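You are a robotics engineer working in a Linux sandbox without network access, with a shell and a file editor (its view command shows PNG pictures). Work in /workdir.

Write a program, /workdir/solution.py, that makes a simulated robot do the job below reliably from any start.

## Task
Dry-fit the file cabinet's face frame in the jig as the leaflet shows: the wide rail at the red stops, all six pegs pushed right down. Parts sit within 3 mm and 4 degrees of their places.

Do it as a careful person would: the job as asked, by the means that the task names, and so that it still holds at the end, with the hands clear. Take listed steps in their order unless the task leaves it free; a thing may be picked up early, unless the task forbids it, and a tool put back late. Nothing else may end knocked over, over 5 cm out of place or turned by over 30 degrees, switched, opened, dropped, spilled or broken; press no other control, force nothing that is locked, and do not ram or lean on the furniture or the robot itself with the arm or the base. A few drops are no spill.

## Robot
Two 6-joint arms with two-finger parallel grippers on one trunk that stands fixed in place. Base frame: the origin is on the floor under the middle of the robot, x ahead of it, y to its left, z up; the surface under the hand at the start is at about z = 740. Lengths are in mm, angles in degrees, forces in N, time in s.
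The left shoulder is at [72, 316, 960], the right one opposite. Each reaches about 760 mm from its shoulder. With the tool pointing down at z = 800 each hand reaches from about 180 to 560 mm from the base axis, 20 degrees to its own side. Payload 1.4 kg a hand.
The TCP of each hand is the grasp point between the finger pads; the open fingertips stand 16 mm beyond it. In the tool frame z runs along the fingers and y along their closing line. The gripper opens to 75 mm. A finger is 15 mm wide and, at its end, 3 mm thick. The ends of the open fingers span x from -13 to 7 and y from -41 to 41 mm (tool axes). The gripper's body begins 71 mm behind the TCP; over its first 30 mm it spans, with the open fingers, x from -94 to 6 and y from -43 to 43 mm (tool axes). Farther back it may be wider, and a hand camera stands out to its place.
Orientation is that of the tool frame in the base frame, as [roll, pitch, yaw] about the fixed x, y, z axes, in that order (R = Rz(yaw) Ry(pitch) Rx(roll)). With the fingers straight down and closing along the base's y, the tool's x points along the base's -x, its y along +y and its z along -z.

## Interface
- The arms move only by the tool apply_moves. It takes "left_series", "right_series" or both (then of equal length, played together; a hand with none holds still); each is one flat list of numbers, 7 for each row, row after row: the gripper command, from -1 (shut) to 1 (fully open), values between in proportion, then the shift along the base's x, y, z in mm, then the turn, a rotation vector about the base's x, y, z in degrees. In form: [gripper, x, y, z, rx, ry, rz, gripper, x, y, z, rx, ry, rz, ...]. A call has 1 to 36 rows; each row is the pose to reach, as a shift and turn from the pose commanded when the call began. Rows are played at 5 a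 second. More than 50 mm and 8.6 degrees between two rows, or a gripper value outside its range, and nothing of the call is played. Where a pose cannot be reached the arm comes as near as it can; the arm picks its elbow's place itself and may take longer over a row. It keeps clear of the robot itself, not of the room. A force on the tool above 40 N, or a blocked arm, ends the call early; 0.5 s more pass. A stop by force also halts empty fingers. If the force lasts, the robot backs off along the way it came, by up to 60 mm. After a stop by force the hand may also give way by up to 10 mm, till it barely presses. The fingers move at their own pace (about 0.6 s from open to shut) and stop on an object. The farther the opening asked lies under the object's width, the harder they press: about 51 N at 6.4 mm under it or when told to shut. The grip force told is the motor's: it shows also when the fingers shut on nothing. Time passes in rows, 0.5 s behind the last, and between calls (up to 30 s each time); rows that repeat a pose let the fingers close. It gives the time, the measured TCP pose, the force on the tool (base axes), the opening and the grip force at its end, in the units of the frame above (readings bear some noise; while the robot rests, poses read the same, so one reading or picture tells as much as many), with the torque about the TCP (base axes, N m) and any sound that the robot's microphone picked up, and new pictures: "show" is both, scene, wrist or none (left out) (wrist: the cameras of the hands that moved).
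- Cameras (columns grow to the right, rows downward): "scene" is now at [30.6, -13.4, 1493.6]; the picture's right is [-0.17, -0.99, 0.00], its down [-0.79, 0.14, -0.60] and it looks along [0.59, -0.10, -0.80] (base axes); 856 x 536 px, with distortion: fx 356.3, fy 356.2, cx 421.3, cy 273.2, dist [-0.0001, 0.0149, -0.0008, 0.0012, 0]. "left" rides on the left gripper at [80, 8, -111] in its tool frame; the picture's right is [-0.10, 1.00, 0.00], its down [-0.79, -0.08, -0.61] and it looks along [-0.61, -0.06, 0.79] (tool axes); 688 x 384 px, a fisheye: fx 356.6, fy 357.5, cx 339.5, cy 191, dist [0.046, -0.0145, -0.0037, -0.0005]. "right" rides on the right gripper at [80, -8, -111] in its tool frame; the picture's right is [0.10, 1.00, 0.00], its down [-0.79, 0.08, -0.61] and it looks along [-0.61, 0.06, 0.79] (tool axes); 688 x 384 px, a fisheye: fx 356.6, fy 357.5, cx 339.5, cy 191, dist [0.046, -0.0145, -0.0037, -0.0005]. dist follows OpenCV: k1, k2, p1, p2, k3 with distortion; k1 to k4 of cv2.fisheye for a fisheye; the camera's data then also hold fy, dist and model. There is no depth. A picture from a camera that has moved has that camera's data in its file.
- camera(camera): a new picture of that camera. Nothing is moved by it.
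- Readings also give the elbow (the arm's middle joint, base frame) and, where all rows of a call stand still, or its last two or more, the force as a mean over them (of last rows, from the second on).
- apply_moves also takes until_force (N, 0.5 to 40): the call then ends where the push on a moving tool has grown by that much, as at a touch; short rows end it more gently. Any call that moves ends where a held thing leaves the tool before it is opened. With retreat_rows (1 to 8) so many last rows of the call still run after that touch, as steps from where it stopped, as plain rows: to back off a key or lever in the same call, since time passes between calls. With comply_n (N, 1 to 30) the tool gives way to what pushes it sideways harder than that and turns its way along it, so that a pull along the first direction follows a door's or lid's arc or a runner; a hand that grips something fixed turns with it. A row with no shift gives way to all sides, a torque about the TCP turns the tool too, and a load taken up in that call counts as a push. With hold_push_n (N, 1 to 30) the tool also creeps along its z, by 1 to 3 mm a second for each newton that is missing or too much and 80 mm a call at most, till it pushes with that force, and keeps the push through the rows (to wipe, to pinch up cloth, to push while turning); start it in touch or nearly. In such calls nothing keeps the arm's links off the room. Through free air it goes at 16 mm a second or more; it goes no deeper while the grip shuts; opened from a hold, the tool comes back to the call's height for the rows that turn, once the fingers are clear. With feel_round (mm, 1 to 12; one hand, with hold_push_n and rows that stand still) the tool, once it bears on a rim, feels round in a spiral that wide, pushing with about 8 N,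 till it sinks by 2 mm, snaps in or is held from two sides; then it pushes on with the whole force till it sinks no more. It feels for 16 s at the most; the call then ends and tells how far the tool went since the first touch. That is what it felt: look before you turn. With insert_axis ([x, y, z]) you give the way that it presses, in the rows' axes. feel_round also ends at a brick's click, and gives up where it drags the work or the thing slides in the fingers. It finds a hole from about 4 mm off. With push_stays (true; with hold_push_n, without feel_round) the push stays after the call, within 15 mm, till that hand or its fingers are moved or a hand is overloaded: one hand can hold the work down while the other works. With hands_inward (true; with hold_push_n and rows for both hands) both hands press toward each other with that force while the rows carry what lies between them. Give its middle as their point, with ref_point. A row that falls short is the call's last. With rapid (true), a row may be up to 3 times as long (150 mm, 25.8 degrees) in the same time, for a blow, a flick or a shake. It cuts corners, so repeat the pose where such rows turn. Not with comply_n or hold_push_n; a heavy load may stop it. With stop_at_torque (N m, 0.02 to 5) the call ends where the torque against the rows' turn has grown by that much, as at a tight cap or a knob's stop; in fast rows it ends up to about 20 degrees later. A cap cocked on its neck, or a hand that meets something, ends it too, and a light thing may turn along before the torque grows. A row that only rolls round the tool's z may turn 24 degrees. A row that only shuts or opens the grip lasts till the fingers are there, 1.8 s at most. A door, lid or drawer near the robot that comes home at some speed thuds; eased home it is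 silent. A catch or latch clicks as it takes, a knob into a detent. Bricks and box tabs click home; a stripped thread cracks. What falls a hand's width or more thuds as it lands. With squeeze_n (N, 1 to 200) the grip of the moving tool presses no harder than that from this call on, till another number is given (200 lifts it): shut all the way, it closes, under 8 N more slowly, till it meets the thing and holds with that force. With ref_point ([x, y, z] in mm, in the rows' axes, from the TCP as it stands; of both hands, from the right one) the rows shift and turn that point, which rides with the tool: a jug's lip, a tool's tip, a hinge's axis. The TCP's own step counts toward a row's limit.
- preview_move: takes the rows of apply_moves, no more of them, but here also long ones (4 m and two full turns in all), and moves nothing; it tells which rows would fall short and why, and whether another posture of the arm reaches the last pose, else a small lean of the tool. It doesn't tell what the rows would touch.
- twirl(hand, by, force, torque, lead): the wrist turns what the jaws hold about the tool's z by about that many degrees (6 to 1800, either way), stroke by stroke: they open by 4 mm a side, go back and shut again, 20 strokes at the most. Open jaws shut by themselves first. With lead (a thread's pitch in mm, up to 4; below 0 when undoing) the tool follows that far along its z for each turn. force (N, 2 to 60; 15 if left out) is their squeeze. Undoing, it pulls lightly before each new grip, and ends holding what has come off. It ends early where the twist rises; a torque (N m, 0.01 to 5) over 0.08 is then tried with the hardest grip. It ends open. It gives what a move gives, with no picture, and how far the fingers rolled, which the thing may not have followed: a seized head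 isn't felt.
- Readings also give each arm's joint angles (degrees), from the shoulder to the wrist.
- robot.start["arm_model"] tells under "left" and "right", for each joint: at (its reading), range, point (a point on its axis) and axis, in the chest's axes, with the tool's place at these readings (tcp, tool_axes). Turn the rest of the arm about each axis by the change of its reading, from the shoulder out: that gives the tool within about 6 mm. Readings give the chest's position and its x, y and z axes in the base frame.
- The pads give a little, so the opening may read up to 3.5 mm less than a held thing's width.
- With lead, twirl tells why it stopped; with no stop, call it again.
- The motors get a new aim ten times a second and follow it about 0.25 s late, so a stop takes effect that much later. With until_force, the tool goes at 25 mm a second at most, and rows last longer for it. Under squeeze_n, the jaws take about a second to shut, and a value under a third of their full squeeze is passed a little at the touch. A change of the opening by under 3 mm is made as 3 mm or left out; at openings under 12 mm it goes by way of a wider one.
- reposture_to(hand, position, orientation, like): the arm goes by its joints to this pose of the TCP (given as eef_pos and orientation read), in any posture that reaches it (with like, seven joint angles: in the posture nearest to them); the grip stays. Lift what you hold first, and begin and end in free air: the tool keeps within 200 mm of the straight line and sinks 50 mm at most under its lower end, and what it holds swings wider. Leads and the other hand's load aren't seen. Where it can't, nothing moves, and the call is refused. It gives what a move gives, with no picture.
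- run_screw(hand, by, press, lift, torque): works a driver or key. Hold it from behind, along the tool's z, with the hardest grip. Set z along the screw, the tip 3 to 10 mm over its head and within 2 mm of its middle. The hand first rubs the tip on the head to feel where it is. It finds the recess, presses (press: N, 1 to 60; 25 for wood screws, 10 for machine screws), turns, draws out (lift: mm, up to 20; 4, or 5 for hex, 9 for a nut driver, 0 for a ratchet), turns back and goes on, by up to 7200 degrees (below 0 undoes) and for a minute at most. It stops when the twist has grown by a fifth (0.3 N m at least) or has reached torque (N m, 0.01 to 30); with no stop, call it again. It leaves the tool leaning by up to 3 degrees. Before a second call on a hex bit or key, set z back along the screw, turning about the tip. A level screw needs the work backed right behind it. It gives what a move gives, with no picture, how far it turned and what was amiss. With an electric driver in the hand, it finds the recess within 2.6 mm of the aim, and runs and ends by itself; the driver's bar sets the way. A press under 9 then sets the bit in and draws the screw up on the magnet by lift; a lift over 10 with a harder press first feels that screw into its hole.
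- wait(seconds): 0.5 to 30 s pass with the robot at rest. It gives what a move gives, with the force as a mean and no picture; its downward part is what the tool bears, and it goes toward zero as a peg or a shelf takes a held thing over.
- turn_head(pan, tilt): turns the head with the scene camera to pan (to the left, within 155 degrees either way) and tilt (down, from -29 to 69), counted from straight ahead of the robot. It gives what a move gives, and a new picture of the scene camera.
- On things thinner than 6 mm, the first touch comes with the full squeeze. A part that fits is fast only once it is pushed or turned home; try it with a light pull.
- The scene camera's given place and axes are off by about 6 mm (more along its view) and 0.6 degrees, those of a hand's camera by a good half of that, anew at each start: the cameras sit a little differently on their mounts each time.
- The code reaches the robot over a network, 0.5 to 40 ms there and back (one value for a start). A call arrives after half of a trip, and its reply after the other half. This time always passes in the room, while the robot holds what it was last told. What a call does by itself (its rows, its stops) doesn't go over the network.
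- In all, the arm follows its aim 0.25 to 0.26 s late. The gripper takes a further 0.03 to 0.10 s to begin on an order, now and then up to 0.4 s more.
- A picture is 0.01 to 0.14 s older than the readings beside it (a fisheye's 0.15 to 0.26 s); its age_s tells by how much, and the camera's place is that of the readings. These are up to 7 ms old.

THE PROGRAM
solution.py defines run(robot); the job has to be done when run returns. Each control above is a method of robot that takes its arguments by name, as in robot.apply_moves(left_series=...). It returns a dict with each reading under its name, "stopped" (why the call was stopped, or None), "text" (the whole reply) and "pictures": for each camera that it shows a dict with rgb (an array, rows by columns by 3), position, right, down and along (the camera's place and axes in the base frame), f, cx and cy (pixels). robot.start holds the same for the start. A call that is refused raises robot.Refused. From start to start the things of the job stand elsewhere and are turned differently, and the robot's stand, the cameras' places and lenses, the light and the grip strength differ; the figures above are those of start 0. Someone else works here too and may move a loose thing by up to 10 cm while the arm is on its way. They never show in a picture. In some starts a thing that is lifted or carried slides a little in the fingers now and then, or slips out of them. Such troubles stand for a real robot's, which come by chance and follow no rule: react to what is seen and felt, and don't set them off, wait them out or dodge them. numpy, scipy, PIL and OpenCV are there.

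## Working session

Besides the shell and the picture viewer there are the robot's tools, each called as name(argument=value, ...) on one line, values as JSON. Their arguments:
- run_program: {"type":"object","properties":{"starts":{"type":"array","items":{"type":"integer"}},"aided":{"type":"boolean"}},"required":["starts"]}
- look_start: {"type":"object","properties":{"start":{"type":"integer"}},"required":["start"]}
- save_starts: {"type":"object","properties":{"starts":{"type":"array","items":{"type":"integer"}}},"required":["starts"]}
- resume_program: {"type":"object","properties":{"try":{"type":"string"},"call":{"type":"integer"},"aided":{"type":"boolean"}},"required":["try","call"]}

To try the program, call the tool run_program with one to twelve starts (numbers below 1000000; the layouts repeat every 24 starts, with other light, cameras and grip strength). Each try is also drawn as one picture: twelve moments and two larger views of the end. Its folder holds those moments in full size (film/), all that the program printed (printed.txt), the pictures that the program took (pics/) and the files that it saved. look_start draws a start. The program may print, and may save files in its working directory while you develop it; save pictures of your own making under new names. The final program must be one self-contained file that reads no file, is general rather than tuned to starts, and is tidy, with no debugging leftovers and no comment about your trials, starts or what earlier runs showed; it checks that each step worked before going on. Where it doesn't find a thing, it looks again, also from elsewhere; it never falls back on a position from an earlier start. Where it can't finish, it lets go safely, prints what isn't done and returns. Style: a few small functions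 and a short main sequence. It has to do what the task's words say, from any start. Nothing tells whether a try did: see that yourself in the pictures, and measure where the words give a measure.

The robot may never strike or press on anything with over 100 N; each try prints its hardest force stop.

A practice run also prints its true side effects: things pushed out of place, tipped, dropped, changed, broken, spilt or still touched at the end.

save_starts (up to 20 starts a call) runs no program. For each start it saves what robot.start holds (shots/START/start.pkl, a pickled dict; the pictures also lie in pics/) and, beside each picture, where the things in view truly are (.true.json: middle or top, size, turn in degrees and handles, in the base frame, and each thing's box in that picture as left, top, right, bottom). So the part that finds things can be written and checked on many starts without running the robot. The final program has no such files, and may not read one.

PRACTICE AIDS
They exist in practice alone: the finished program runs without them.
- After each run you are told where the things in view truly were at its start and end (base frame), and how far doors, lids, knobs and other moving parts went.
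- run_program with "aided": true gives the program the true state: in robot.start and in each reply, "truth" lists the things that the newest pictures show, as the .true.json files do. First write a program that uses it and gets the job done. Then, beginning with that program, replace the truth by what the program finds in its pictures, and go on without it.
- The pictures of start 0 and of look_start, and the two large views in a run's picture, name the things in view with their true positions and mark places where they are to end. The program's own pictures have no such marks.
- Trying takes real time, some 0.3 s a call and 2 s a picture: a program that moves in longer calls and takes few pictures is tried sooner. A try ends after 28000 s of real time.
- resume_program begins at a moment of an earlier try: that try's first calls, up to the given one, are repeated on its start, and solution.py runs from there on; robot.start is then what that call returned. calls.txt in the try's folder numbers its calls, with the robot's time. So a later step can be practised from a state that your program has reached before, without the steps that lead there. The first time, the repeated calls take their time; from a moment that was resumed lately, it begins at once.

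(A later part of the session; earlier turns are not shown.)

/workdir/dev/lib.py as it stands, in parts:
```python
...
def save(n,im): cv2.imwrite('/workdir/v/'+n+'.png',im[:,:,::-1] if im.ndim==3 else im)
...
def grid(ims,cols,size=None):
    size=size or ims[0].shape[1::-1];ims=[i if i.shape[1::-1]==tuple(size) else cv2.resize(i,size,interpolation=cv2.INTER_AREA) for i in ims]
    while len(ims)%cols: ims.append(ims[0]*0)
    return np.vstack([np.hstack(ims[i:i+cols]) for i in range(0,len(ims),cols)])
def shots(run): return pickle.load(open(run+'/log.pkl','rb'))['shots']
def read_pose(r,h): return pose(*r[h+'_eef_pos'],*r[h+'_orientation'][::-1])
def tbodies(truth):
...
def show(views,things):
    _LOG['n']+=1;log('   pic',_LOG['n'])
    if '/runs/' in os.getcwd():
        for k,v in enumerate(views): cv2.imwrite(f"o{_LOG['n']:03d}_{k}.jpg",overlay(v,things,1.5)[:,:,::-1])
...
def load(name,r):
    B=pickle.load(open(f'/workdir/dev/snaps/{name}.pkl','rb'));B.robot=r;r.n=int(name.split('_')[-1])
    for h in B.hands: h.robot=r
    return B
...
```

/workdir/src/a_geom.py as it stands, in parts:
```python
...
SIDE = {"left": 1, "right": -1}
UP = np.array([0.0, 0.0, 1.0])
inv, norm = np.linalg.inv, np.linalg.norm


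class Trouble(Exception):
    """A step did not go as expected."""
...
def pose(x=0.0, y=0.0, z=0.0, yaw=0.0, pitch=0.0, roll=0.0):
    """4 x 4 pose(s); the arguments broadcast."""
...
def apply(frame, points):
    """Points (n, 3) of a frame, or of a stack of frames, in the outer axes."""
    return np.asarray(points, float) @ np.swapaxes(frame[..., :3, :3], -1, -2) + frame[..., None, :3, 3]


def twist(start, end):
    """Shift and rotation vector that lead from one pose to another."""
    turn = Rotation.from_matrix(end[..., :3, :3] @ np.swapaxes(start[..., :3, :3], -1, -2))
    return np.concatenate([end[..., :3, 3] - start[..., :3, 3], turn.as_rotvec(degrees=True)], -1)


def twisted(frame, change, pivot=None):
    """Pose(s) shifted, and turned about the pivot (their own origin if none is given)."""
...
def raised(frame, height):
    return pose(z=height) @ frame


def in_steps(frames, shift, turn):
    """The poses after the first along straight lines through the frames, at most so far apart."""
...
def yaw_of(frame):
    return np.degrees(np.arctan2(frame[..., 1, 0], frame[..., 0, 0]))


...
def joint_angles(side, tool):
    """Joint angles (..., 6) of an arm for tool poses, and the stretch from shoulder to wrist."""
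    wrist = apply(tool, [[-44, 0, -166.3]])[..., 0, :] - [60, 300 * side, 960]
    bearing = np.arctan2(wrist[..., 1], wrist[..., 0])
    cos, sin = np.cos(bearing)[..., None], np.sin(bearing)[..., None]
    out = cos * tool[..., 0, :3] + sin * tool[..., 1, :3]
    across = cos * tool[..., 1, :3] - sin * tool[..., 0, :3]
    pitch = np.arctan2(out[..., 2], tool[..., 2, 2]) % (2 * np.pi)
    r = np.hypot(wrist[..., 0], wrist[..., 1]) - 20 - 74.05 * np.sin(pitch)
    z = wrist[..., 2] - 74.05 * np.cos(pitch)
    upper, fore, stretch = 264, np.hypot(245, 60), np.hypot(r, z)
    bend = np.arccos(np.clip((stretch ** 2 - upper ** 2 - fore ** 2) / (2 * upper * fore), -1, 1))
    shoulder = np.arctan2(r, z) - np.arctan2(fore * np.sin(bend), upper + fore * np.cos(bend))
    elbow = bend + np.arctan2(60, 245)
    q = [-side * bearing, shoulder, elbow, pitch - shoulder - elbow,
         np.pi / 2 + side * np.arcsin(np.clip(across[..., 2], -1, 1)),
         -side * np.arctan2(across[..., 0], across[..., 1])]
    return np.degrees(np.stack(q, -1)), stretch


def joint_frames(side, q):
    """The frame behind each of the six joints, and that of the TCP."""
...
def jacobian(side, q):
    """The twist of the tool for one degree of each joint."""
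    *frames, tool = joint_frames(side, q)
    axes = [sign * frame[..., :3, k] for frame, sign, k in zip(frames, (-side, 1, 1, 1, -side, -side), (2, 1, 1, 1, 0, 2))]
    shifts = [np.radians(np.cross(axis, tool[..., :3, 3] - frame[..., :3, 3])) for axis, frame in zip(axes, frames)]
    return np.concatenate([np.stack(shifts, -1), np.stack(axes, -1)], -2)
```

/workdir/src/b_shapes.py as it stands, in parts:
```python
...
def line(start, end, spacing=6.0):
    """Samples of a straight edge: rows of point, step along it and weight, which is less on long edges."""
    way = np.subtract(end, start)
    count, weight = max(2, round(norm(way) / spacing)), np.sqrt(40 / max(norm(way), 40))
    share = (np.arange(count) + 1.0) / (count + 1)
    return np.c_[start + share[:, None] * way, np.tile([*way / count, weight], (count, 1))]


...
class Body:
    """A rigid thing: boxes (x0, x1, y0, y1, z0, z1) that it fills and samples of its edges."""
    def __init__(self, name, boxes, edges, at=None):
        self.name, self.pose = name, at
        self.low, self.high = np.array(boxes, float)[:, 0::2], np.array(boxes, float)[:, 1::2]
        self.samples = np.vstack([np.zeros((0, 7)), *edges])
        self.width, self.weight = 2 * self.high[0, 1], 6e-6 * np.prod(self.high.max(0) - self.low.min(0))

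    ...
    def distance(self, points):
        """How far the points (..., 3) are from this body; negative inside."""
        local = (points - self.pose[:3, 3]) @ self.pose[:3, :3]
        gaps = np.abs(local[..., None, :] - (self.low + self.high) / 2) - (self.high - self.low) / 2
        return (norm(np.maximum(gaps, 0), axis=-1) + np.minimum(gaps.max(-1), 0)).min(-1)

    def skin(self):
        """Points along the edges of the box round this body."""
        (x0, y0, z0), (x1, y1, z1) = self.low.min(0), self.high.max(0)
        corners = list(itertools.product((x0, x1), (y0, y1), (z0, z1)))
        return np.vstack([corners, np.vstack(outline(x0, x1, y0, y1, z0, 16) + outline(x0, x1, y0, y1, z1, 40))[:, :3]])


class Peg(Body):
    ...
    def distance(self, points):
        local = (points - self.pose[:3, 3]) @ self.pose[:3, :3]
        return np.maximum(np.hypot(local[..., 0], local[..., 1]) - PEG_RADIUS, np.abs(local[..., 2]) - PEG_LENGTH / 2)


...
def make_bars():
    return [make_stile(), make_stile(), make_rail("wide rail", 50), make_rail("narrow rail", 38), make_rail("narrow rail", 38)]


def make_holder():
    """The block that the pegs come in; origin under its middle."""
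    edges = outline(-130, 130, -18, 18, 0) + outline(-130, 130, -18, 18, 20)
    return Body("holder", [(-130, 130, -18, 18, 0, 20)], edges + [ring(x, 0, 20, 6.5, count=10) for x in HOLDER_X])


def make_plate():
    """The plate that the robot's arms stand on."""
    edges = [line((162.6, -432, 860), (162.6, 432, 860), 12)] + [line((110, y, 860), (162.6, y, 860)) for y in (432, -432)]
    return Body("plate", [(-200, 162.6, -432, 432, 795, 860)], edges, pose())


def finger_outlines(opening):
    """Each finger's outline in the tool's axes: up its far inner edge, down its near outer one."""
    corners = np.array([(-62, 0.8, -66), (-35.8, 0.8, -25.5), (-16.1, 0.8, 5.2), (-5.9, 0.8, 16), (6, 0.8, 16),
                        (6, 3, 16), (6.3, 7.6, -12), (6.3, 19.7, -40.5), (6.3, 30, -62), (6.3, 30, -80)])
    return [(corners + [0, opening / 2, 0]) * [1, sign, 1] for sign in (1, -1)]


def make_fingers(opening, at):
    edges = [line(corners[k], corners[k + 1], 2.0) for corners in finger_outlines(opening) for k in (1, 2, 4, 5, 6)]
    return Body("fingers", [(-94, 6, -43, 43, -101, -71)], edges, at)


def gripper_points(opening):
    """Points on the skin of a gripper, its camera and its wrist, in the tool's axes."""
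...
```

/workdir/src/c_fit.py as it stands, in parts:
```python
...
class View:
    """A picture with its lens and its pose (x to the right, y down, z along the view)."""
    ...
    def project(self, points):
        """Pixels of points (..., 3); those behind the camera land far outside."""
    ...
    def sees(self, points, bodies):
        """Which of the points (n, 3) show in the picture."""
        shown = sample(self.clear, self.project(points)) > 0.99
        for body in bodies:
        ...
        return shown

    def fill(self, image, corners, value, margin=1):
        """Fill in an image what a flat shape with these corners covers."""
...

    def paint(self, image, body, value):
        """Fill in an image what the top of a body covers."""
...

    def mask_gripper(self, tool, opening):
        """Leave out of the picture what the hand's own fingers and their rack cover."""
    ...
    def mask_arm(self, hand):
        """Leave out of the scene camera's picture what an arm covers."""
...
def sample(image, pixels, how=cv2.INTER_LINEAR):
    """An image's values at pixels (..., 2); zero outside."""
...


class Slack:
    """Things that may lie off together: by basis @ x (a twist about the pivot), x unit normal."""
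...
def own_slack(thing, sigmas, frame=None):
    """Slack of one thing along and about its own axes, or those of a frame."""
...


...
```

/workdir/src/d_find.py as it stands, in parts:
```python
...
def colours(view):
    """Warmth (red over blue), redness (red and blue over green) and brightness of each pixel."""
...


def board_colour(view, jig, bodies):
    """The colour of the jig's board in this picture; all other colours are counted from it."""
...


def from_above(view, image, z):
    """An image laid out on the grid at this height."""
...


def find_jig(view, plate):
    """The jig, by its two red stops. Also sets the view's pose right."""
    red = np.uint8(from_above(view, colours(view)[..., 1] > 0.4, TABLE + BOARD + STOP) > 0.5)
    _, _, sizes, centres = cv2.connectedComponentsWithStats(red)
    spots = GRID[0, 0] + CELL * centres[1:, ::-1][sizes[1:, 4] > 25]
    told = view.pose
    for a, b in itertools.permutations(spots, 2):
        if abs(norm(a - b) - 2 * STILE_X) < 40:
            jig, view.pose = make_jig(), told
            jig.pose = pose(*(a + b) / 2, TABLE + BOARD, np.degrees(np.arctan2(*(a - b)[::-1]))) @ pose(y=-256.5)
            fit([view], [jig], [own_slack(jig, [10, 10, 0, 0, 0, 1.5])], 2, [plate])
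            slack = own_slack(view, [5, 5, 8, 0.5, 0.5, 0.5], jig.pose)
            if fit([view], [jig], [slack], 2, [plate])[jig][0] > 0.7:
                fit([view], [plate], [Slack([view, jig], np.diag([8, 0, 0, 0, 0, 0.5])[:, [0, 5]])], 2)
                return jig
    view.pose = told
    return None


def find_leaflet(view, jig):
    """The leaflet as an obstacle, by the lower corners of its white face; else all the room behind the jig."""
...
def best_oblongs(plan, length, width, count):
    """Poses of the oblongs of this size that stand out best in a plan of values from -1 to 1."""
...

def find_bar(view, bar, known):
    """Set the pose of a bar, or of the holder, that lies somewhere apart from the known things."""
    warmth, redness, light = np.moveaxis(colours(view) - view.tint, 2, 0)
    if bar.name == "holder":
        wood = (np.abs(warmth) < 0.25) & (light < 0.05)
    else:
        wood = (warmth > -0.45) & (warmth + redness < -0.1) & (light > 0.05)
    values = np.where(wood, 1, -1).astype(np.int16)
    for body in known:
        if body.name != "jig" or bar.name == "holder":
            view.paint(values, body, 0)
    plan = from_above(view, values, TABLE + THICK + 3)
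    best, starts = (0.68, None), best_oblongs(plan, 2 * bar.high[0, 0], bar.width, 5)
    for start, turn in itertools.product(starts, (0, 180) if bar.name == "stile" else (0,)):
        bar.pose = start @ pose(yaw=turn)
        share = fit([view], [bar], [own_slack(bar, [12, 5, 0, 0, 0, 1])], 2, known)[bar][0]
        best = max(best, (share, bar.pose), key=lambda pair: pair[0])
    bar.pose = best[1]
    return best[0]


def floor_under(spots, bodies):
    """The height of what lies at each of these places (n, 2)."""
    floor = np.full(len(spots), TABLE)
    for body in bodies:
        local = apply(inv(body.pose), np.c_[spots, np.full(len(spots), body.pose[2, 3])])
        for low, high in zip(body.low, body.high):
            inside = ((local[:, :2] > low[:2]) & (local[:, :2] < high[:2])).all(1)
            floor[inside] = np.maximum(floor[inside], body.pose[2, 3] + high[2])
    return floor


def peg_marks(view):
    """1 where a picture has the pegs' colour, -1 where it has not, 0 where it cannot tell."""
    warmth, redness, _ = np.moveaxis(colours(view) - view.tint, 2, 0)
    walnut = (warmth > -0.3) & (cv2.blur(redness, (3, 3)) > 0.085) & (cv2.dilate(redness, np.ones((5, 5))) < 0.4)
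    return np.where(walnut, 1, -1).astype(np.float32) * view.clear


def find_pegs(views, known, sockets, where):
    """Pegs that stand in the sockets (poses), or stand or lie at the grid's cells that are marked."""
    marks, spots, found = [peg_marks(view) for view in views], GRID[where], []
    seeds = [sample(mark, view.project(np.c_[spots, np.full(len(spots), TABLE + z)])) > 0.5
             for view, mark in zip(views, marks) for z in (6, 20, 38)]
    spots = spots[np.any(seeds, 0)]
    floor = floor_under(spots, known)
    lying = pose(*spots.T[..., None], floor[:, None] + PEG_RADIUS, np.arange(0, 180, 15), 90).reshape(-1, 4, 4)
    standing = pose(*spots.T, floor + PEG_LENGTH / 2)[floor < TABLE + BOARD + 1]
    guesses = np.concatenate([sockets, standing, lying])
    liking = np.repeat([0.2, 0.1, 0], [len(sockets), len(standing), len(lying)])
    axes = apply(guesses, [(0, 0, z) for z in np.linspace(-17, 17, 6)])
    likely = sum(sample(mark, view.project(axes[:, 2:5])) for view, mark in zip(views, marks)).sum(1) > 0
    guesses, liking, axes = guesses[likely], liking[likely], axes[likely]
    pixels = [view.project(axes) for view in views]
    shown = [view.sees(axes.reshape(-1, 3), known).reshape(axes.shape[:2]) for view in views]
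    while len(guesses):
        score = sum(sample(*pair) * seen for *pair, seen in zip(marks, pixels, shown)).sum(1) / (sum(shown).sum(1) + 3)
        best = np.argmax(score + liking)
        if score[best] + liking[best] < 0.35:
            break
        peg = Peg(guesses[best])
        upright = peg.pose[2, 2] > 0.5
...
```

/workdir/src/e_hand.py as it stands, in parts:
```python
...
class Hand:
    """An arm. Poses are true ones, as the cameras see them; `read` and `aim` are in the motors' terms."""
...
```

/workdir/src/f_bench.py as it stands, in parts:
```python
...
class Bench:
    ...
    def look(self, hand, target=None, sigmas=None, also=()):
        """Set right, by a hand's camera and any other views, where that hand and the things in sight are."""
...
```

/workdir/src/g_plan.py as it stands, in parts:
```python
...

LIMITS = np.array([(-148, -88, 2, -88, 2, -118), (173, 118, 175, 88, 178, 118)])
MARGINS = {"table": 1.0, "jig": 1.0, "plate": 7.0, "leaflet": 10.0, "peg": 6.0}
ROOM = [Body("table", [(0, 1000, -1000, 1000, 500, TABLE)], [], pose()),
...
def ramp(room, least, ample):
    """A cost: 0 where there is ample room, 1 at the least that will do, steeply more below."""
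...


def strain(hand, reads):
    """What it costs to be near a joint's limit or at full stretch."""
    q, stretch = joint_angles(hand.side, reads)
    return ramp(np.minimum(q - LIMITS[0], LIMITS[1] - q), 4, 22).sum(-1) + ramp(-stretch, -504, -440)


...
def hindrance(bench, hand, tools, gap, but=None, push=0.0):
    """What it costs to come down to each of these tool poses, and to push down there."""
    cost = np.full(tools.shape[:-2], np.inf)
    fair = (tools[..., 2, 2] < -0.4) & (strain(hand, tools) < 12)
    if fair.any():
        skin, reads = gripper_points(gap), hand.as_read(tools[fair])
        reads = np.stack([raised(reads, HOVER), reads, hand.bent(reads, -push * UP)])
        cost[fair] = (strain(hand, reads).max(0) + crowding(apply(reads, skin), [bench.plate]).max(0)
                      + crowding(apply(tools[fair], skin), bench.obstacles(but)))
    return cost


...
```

```bash
cd /workdir; cat > /tmp/r.py <<'E'
import sys; sys.path.insert(0,'/workdir/dev')
from lib import *
import lib,json
lib.log=lambda *a:None
class Fake:
    def __init__(s,f): s.f=f
    def camera(s,camera):
        p=json.load(open(s.f+'.json'));p['rgb']=cv2.imread(s.f+'.png')[:,:,::-1].copy();return {'pictures':{camera:p}}
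    def wait(s,seconds): return None
lib.Hand.note=lambda s,r:None
ims=[]
for n,p in ((382,419),(417,455),(455,494),(363,400),(397,434),(433,472)):
  out=[]
  for r in (6,5.85,5.7):
    lib.PEG_RADIUS=r
    b=load(f'015_start1_{n}',Fake(f'runs/015_start1/pics/{p}_left'));h=b.hands[0]
    peg=h.held or min(b.pegs,key=lambda p:norm(p.pose[:3,3]-h.pose[:3,3]));h0=h.hold.copy()
    v=b.look(h,peg,[3,.7,2,.7,3,.5] if h.held else [1,1,6,1,1,0])
    out.append((twist(h0,h.hold)[[0,2,4]] if h.held else peg.pose[:3,3],round(v.shares[peg][0],2)))
  print(n,*out)
  u=v.project(peg.pose[None,:3,3])[0].astype(int);ims.append(cv2.resize(v.rgb[max(u[1]-60,0):u[1]+60,u[0]-50:u[0]+50],(300,360),interpolation=cv2.INTER_CUBIC))
save('a',grid(ims,6))
E
python /tmp/r.py
```

```text
382 (array([250.99, 281.5 , 769.11]), np.float64(0.95)) (array([250.99, 281.47, 769.56]), np.float64(0.94)) (array([250.89, 281.54, 769.83]), np.float64(0.81))
417 (array([250.85, -28.87, 770.09]), np.float64(0.9)) (array([250.73, -28.93, 770.26]), np.float64(0.89)) (array([250.68, -28.85, 770.72]), np.float64(0.89))
455 (array([ 253.76, -139.88,  765.65]), np.float64(0.97)) (array([ 253.74, -139.89,  766.  ]), np.float64(0.97)) (array([ 253.84, -139.99,  766.19]), np.float64(0.89))
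363 (array([-0.36,  0.32, -0.97]), np.float64(0.82)) (array([-0.28,  0.18, -0.55]), np.float64(0.81)) (array([-0.22,  0.05, -0.18]), np.float64(0.78))
397 (array([-0.83,  0.4 , -1.77]), np.float64(0.75)) (array([-0.59,  0.2 , -1.17]), np.float64(0.64)) (array([-0.45,  0.03, -0.56]), np.float64(0.58))
433 (array([-0.68,  0.35, -1.65]), np.float64(0.88)) (array([-0.51,  0.12, -1.19]), np.float64(0.96)) (array([-0.36, -0.12, -0.74]), np.float64(0.96))
```

View /workdir/v/a.png

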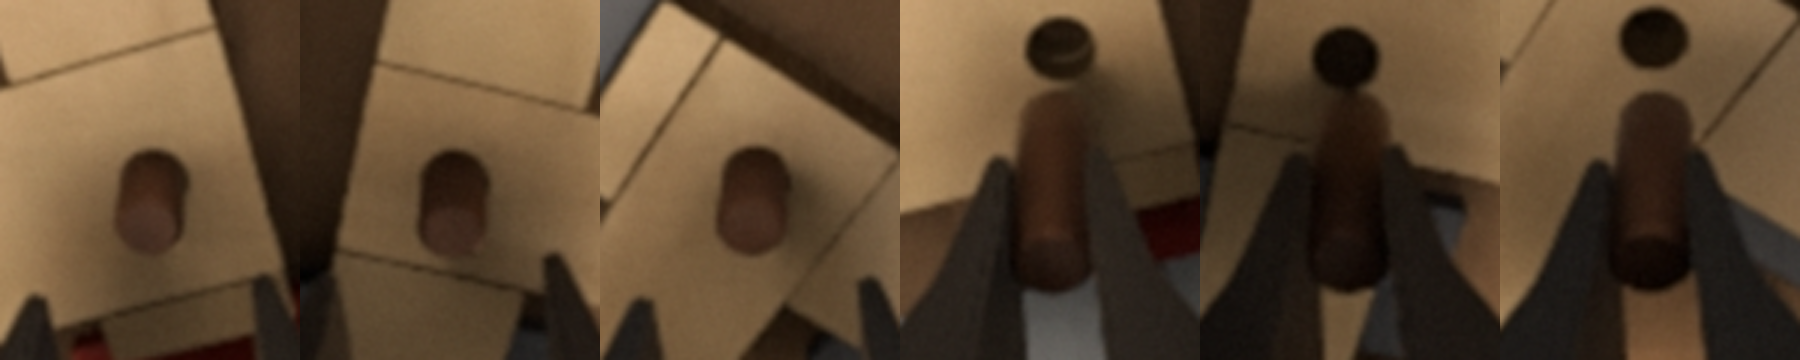

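```bash
cd /workdir; cp -r src /tmp/src_v1; python - <<'E'
import re
def sub(p,a,b,n=1):
    s=open(p).read();assert s.count(a)>=1,(p,a);open(p,'w').write(s.replace(a,b))
def cut(p,a,b,new):
    s=open(p).read();i=s.index(a);j=s.index(b,i) if b else len(s);open(p,'w').write(s[:i]+new+s[j:])
A,B,C,D,E,F,G=[f'/workdir/src/{n}.py' for n in 'a_geom b_shapes c_fit d_find e_hand f_bench g_plan'.split()]
sub(A,'''UP = np.array([0.0, 0.0, 1.0])
''','''UP = np.array([0.0, 0.0, 1.0])
LIMITS = np.array([(-148, -88, 2, -88, 2, -118), (173, 118, 175, 88, 178, 118)])
REACH = 504.0
''')
sub(A,"bend = np.arccos(np.clip((stretch ** 2 - upper ** 2 - fore ** 2) / (2 * upper * fore), -1, 1))","bend = np.arccos((np.clip(stretch, 20, REACH) ** 2 - upper ** 2 - fore ** 2) / (2 * upper * fore))")
sub(G,"LIMITS = np.array([(-148, -88, 2, -88, 2, -118), (173, 118, 175, 88, 178, 118)])\n","")
sub(G,"ramp(-stretch, -504, -440)","ramp(REACH - stretch, 0, 64)")
sub(B,'''        self.name, self.pose = name, at
''','''        self.name, self.pose, self.last, self.tries = name, at, at, 0
''')
sub(B,'''    def skin(self):''','''    def lose(self):
        """Forget where it is, but for the place to look first."""
        self.last, self.pose = self.pose, None

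    def skin(self):''')
cut(B,'def make_plate():','def finger_outlines','''# The plate that the robot's arms stand on.
PLATE = Body("plate", [(-200, 162.6, -432, 432, 795, 860)], [line((162.6, -432, 860), (162.6, 432, 860), 12)]
             + [line((110, y, 860), (162.6, y, 860)) for y in (432, -432)], pose())


''')
sub(D,'def find_jig(view, plate):','def find_jig(view):');sub(D,'[plate]','[PLATE]')
sub(G,'bench.plate','PLATE')
cut(D,'def find_bar(view','def peg_marks','''def floor_under(spots, bodies):
    """The height of what lies at each of these places (n, 2)."""
    floor = np.full(len(spots), TABLE)
    for body in bodies:
        local = apply(inv(body.pose), np.c_[spots, np.full(len(spots), body.pose[2, 3])])
        for low, high in zip(body.low, body.high):
            inside = ((local[:, :2] > low[:2]) & (local[:, :2] < high[:2])).all(1)
            floor[inside] = np.maximum(floor[inside], body.pose[2, 3] + high[2])
    return floor


def at_rest(bar, level, bodies):
    """The pose that a bar settles into when it is let down from a level one."""
    under = np.array([(x, y, low[2]) for low, high in zip(bar.low, bar.high)
                      for x in np.linspace(low[0], high[0], 50) for y in (low[1], 0, high[1])])
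    floor = floor_under(apply(level, under)[:, :2], [body for body in bodies if body is not PLATE]) - under[:, 2]
    z, *slopes = linprog([1, 0, 0], -np.c_[np.ones(len(under)), under[:, :2]], -floor, bounds=(None, None)).x
    return raised(level, z - level[2, 3]) @ pose(0, 0, 0, 0, *np.degrees(np.arctan(slopes)) * [-1, 1])


def find_bar(view, bar, known):
    """Set the pose of a bar, or of the holder: flat on the table, else anyhow on the known things."""
    warmth, redness, light = np.moveaxis(colours(view) - view.tint, 2, 0)
    if bar.name == "holder":
        wood = (np.abs(warmth) < 0.25) & (light < 0.05)
    else:
        wood = (warmth > -0.45) & (warmth + redness < -0.1) & (light > 0.05)
    values = np.where(wood, 1, -1) * np.int16(view.clear)
    for body in known:
        if body.name != "jig" or bar.name == "holder":
            view.paint(values, body, 0)
    starts = best_oblongs(from_above(view, values, TABLE + THICK + 3), 2 * bar.high[0, 0], bar.width, 5)
    starts = [start @ pose(yaw=turn) for start in starts for turn in ((0, 180) if bar.name == "stile" else (0,))]
    share, found = best_fit([view], bar, [(start, [12, 5, 0, 0, 0, 1]) for start in starts], known)
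    if share < 0.8 and bar.name != "holder":
        eye = view.pose[:3, 3]
        levels = [pose(*(eye - start[:3, 3])[:2] * rise / (eye[2] - TABLE)) @ start for start in starts[:4] for rise in (8, 28)]
        levels += [] if bar.last is None else [pose(*bar.last[:3, 3], yaw_of(bar.last))]
        other = best_fit([view], bar, [(at_rest(bar, level, known), [12, 6, 4, 5, 1, 1.5]) for level in levels], known)
        share, found = max((share, found), (other[0] - 0.05, other[1]), key=lambda pair: pair[0])
    log("find_bar", bar.name, share, found if found is None else twist(np.eye(4), found))
    bar.pose = found if share > 0.66 else None


''')
sub(D,'np.where(wood, 1, -1) * np.int16(view.clear)','np.int16(np.where(wood, 1, -1) * view.clear)')
cut(D,'def find_pegs(',None,'''def strike_out(peg, views, marks):
    """Clear the marks that a known peg accounts for."""
    for view, mark in zip(views, marks):
        for x, y in ((7, 0), (0, 7), (5, 5), (5, -5)):
            view.fill(mark, apply(peg.pose, [(x, y, 21), (-x, -y, 21), (-x, -y, -21), (x, y, -21)]), 0)


def peg_guesses(views, marks, known, sockets, area):
    """Poses that a peg may have, in a socket, standing or lying, and how much each kind is favoured."""
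    spots = GRID[area]
    seeds = [sample(mark, view.project(np.c_[spots, np.full(len(spots), TABLE + z)])) > 0.5
             for view, mark in zip(views, marks) for z in (6, 20, 38)]
    spots = spots[np.any(seeds, 0)]
    floor = floor_under(spots, [body for body in known if body is not PLATE])
    lying = pose(*spots.T[..., None], floor[:, None] + PEG_RADIUS, np.arange(0, 180, 15), 90).reshape(-1, 4, 4)
    standing = pose(*spots.T, floor + PEG_LENGTH / 2)
    return np.concatenate([sockets, standing, lying]), np.repeat([0.2, 0.1, 0], [len(sockets), len(standing), len(lying)])


def find_pegs(views, known, sockets, area, count):
    """Up to so many further pegs in the sockets (poses) or in an area of the grid, the surest first."""
    marks, found = [peg_marks(view) for view in views], []
    for peg in (body for body in known if body.name == "peg"):
        strike_out(peg, views, marks)
    guesses, liking = peg_guesses(views, marks, known, sockets, area)
    axes = apply(guesses, [(0, 0, z) for z in np.linspace(-17, 17, 6)])
    likely = sum(sample(mark, view.project(axes[:, 2:5])) for view, mark in zip(views, marks)).sum(1) > 0
    guesses, liking, axes = guesses[likely], liking[likely], axes[likely]
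    pixels = [view.project(axes) for view in views]
    shown = [view.sees(axes.reshape(-1, 3), known).reshape(axes.shape[:2]) for view in views]
    for _ in range(40 if len(guesses) else 0):
        score = sum(sample(*pair) * seen for *pair, seen in zip(marks, pixels, shown)).sum(1) / (sum(shown).sum(1) + 3)
        best = np.argmax(score + liking)
        if score[best] + liking[best] < 0.35 or len(found) == count:
            break
        peg = Peg(guesses[best])
        share, amount = fit(views, [peg], [own_slack(peg, [2.5, 2.5, 0.5, 0, 0, 8], pose(*peg.pose[:3, 3]))], 1, known + found)[peg]
        log("  peg?", peg.pose[:3, 3], peg.pose[2, 2], score[best], share, amount)
        if share > 0.6 and amount > 4:
            found.append(peg)
            strike_out(peg, views, marks)
        liking[norm(guesses[:, :2, 3] - guesses[best, :2, 3], axis=1) < (10 if peg in found else 5)] = -9
    return found
''')
s=open(C).read()
s+='''

def best_fit(views, body, guesses, others, frame=None):
    """Fit a body from each guess (pose, sigmas); gives the best share and pose. Earlier guesses are favoured."""
    best = (0, None)
    for body.pose, sigmas in guesses:
        share, amount = fit(views, [body], [own_slack(body, sigmas, frame)], 2, others)[body]
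        if share > best[0] + 0.02 and amount > 3:
            best = (share, body.pose)
    return best
'''
open(C,'w').write(s)
E
cat > src/e_hand.py <<'E'


# ---------------------------------------------------------------- one arm

# How far the readings may be off: joints, the arm's stand, the tool's seat, and a rest that fades as the arm moves.
DOUBT = np.repeat([2.0, 2.0, 12.0, 1.0, 2.0, 0.6, 1.5, 0.25], 3)
STIFFNESS = np.repeat([80.0, 10.0], 3) / 3.283  # N m per radian, as N mm per square degree
FREE, CARRYING, CAREFUL = (32, 5), (18, 3.5), (7, 2)


class Hand:
    """An arm. Poses are true ones, as the cameras see them; `read` and `aim` are in the motors' terms."""

    def __init__(self, robot, name):
        self.robot, self.name, self.side = robot, name, SIDE[name]
        self.mount = self.sight = self.held = self.hold = self.read = None
        self.forget()
        self.note(robot.start)
        self.aim, self.gap, self.sag = self.read, self.opening, np.zeros(6)

    def forget(self):
        self.error, self.doubt, self.tint = np.zeros(len(DOUBT)), np.diag(DOUBT ** 2), None

    def effect(self, read):
        """The twist that each of the errors gives to the tool, at one reading or a stack of them."""
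        out = np.zeros(read.shape[:-2] + (6, len(DOUBT)))
        out[..., :6] = jacobian(self.side, joint_angles(self.side, read)[0])
        out[..., 6:12] = out[..., 18:] = np.eye(6)
        out[..., :3, 9:12] = np.radians(np.cross(read[..., None, :3, 3] - [60, 300 * self.side, 960], np.eye(3)))
        out[..., :3, 12:15] = out[..., 3:, 15:18] = read[..., :3, :3]
        return out

    def as_read(self, tool):
        """What the motors read when the tool is truly here."""
        return twisted(tool, -self.effect(twisted(tool, -self.effect(tool) @ self.error)) @ self.error)

    def bent(self, read, force=(0, 0, 0)):
        """The aim that makes the tool, standing at this reading, carry its load and exert a force."""
        q, force = joint_angles(self.side, read)[0], force + UP * (self.held.weight if self.held else 0)
        return joint_frames(self.side, q + (force[..., None] * jacobian(self.side, q)[..., :3, :]).sum(-2) / STIFFNESS)[-1]

    def note(self, reply):
        """Take in the readings of a reply."""
        read = pose(*reply[self.name + "_eef_pos"], *reply[self.name + "_orientation"][::-1])
        if self.read is not None:
            keep = np.ones(len(DOUBT))
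            keep[-6:] = np.exp(-0.01 - norm(twist(self.read, read) * [1, 1, 1, 4, 4, 4]) / 300)
            self.error, self.doubt = self.error * keep, self.doubt * np.outer(keep, keep) + np.diag((1 - keep ** 2) * DOUBT ** 2)
        self.read, self.opening = read, reply[self.name + "_gripper_width"]
        self.pose = twisted(read, self.effect(read) @ self.error)
        if self.held:
            self.held.pose = self.pose @ self.hold

    def slack(self, view):
        """How far the hand, with its camera and its load, may be from where it is thought to be."""
        effect = self.effect(self.read)
        things = [self, view] + [self.held] * bool(self.held)
        return Slack(things, np.linalg.cholesky(effect @ self.doubt @ effect.T))

    def learn(self, slack):
        """A Kalman step on the errors, after a fit has moved the hand."""
        effect = self.effect(self.read)
        before, after = slack.basis @ slack.basis.T, slack.basis @ slack.spread @ slack.basis.T
        gain = self.doubt @ effect.T @ inv(before)
        self.error = self.error + gain @ (twist(self.read, self.pose) - effect @ self.error)
        self.doubt = self.doubt - gain @ (before - after) @ gain.T

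    def picture(self):
        """A picture of this hand's camera. The first one also shows how the camera sits to the fingers."""
        self.note(self.robot.wait(seconds=0.5))
        view = View(self.robot.camera(camera=self.name)["pictures"][self.name])
        if self.mount is None:
            fingers = make_fingers(self.opening, self.read)
            if fit([view], [fingers], [own_slack(fingers, [3, 3, 3, 0.3, 0.3, 0.3])], 2)[fingers][0] < 0.8:
                raise Trouble(f"the {self.name} fingers do not stand out in their picture")
            self.mount, self.sight = inv(fingers.pose) @ view.pose, view
        view.pose, view.tint = self.pose @ self.mount, self.tint
        view.mask_gripper(self.pose, self.opening)
        return view

    def play(self, aims):
        """Send one row for each aim, kept within the arm's range; raises Trouble if the robot stops on its own."""
        aims = joint_frames(self.side, np.clip(joint_angles(self.side, np.array(aims))[0], *LIMITS))[-1]
        for first in range(0, len(aims), 34):
            part = aims[first:first + 34]
            rows = np.c_[np.full(len(part), np.clip(self.gap / 37.5 - 1, -1, 1)), twist(self.aim, part)]
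            try:
                reply = self.robot.apply_moves(**{self.name + "_series": rows.ravel().tolist()})
            except self.robot.Refused as refusal:
                raise Trouble(f"a move of the {self.name} arm was refused: {refusal}") from refusal
            self.note(reply)
            stop = reply["stopped"] or ("out of reach" in reply["text"] and "a pose is out of reach")
            self.aim = self.read if stop else part[-1]
            log(self.name[0], len(rows), "lag", twist(part[-1], self.read), "F", np.array(reply[self.name + "_ft_force"]), self.opening, self.pose[:3, 3].round())
            if stop:
                log("STOP", reply["text"][:700])
                raise Trouble(f"the {self.name} arm stopped: {stop}")

    def move(self, goals, pace=CAREFUL):
        """Go through these poses along straight lines."""
        self.play(in_steps([self.aim, *self.bent(self.as_read(np.array(goals)))], *pace))

    def miss(self, goal):
        return twist(self.pose, goal)

    def creep(self, goal, step, way=-UP):
        """Advance along a way in short steps, each making up for what friction left of the last.

        Tells whether the goal was reached; it gives up where something bears a few newtons."""
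        start = twist(self.read, self.aim)[:3] @ way
        for _ in range(int(abs(self.miss(goal)[:3] @ way) / step) + 5):
            miss = self.miss(goal)
            ahead = miss[:3] @ way
            if (ahead < 1 and norm(miss[:3] - ahead * way) < 1.5) or twist(self.read, self.aim)[:3] @ way > start + 22:
                break
            change = np.r_[0.8 * (miss[:3] - ahead * way) + np.clip(ahead, 0, step) * way, 0.6 * miss[3:]]
            self.play(in_steps([self.aim, twisted(self.aim, change)], *CAREFUL))
        self.sag = twist(self.bent(self.read), self.aim)
        return self.miss(goal)[:3] @ way < 4

    def press(self, goal, forces):
        """Go for a pose, and beyond it so as to exert these forces there, one after the other."""
        read, skin = twisted(self.as_read(goal), self.sag), gripper_points(self.opening)
        aims = self.bent(read, np.linspace(1, 0, 9)[:, None, None] * np.array(forces, float))
        room = np.minimum(PLATE.distance(apply(aims, skin)).min(-1), 9)
        self.play(in_steps([self.aim, *aims[room.argmax(0), np.arange(len(forces))]], 9, 2.5))

    def grip(self, gap):
        self.gap = gap
        self.play([self.aim] * 2)
E
cat > src/f_bench.py <<'E'


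# ---------------------------------------------------------------- what is on the table

class Bench:
    """The robot's two hands, and the things before it as last seen; what is lost has no pose."""

    def __init__(self, robot):
        self.robot, self.hands = robot, [Hand(robot, name) for name in SIDE]
        self.holder, self.bars, self.pegs = make_holder(), make_bars(), [Peg(None) for _ in range(6)]
        self.jig = self.head = self.tint = None
        self.around, self.views = list(ROOM), []

    def things(self, *but):
        known = [PLATE, self.jig, self.holder, *self.bars, *self.pegs]
        return [thing for thing in known if thing and thing.pose is not None and thing not in but]

    def obstacles(self, *but):
        return self.things(*but) + self.around

    def picture(self):
        """A picture of the scene camera, without what the arms cover. The first one has to show the jig."""
        view = View(self.robot.camera(camera="scene")["pictures"]["scene"])
        if self.jig is None:
            self.jig = find_jig(view)
            if self.jig is None:
                raise Trouble("the jig is not in sight")
            view.tint = board_colour(view, self.jig, [PLATE])
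            self.head, self.tint = view.pose, view.tint
            self.around += [find_leaflet(view, self.jig), Body("next table", [(-400, 500, -1200, -720, 0, 140)], [], self.jig.pose)]
        view.pose, view.tint = self.head, self.tint
        for hand in self.hands:
            view.mask_arm(hand)
        return view

    def locate(self, hand, view, slack, anchors):
        """Move a hand and its view to where the picture shows them to be among the anchors."""
        unsure = np.trace((slack.basis @ slack.basis.T)[3:, 3:]) > 4
        shares, amounts = np.transpose(list(fit([view], anchors, [slack], 3 if unsure else 1, self.things(*anchors)).values()))
        log("  anchors", shares @ amounts / (amounts.sum() + 1e-9), amounts.sum())
        if amounts.sum() > 30 and shares @ amounts < 0.45 * amounts.sum():
            show([view], self.things(PLATE))
            hand.forget()
            raise Trouble(f"the {hand.name} camera does not show what was expected")

    def look(self, hand, target=None, leeways=(), also=()):
        """Set right, by a hand's camera and any other views, where that hand and the things in sight are.

        The target may be off by any of the leeways (sigmas); raises Trouble if it is not there."""
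        view = hand.picture()
        slack, anchors = hand.slack(view), self.things(PLATE, hand.held, target)
        self.locate(hand, view, slack, anchors)
        views, slacks, share, was = [view, *also], [slack], 1, target and target.pose
        if target:
            axes = hand.pose if target is hand.held else pose(*was[:3, 3], yaw_of(was))
            share, found = best_fit(views, target, [(was, sigmas) for sigmas in leeways], self.things(target), axes)
            log("  target", share, found is not None and twist(was, found))
            target.pose = found if share > 0.6 else was
            slacks.append(own_slack(target, leeways[0], axes))
        slacks += [own_slack(thing, [0.7, 0.7, 0, 0, 0, 0.15], pose(*thing.pose[:3, 3])) for thing in anchors if thing is not self.jig]
        shares = fit(views, anchors + [target] * bool(target and share > 0.6), slacks, 0, [PLATE])
        hand.learn(slack)
        if hand.held:
            hand.hold = inv(hand.pose) @ hand.held.pose
        if hand.tint is None:
            hand.tint = view.tint = board_colour(view, self.jig, self.things(self.jig))
        log("look", hand.name, twist(hand.read, hand.pose), " ".join(f"{t.name[:6]}{'*' * (t is target)} {s[0]:.2f}/{s[1]:.0f}" for t, s in shares.items() if s[1] > 3))
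        show(views, self.things(PLATE))
        self.views = [view] if target else self.views + [view]
        if share <= 0.6:
            if target is not hand.held:
                target.lose()
            raise Trouble(f"the {target.name} is not where it was")
        return view
E
cat > src/h_frame.py <<'E'


# ---------------------------------------------------------------- where the parts belong

def places(bench):
    """Name and pose of each part's place, in the leaflet's order."""
    jig = bench.jig.pose
    stiles = [("stile", jig @ pose(x, 0, 0, -90)) for x in (-STILE_X, STILE_X)]
    rails = [(rail.name, jig @ pose(y=y)) for rail, y in zip(bench.bars[2:], RAIL_Y)]
    pegs = []
    for name, place in rails:
        rail = part_at(bench, name, place)
        pegs += [("peg", (rail.pose if rail else place) @ pose(x, 0, PEG_LENGTH / 2)) for x in (STILE_X, -STILE_X)]
    return stiles + rails + pegs


def part_at(bench, name, place):
    """The part that lies at or about a place, turned the right way."""
    for part in bench.things():
        if part.name == name:
            lie = inv(place) @ part.pose
            aligned = {"stile": lie[0, 0], "peg": abs(lie[2, 2])}.get(name, abs(lie[0, 0])) > 0.99
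            if aligned and norm(lie[:2, 3]) < (4 if name == "peg" else 22) and lie[2, 3] < 15:
                return part
    return None


def height_over(part, place):
    """How far the highest point of a part is above where it would be in its place."""
    return apply(part.pose, part.skin())[:, 2].max() - apply(place, part.skin())[:, 2].max()


def seated(part, place):
    return bool(part) and height_over(part, place) < 3.5 and norm(part.pose[:2, 3] - place[:2, 3]) < 3.5


def open_places(bench):
    return [(name, place) for name, place in places(bench) if not seated(part_at(bench, name, place), place)]


def loose_parts(bench, name):
    taken = [part_at(bench, *entry) for entry in places(bench)]
    return [part for part in bench.things(*taken) if part.name == name]


def stile_goals(jig, place):
    """A stile's place, then poses that lean on the inner stops for where the arm cannot hold it level."""
    sign, roll = np.sign((inv(jig.pose) @ place)[0, 3]), np.array([0, 10, 15, 20, 25, 30])
    leaning = jig.pose @ pose(sign * 153, 0, STOP, -90, 0, sign * roll) @ pose(y=sign * 19)
    return np.concatenate([[place], leaning]), np.r_[0, 0.4 + roll / 60]
E
```

```text
(no output)
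```

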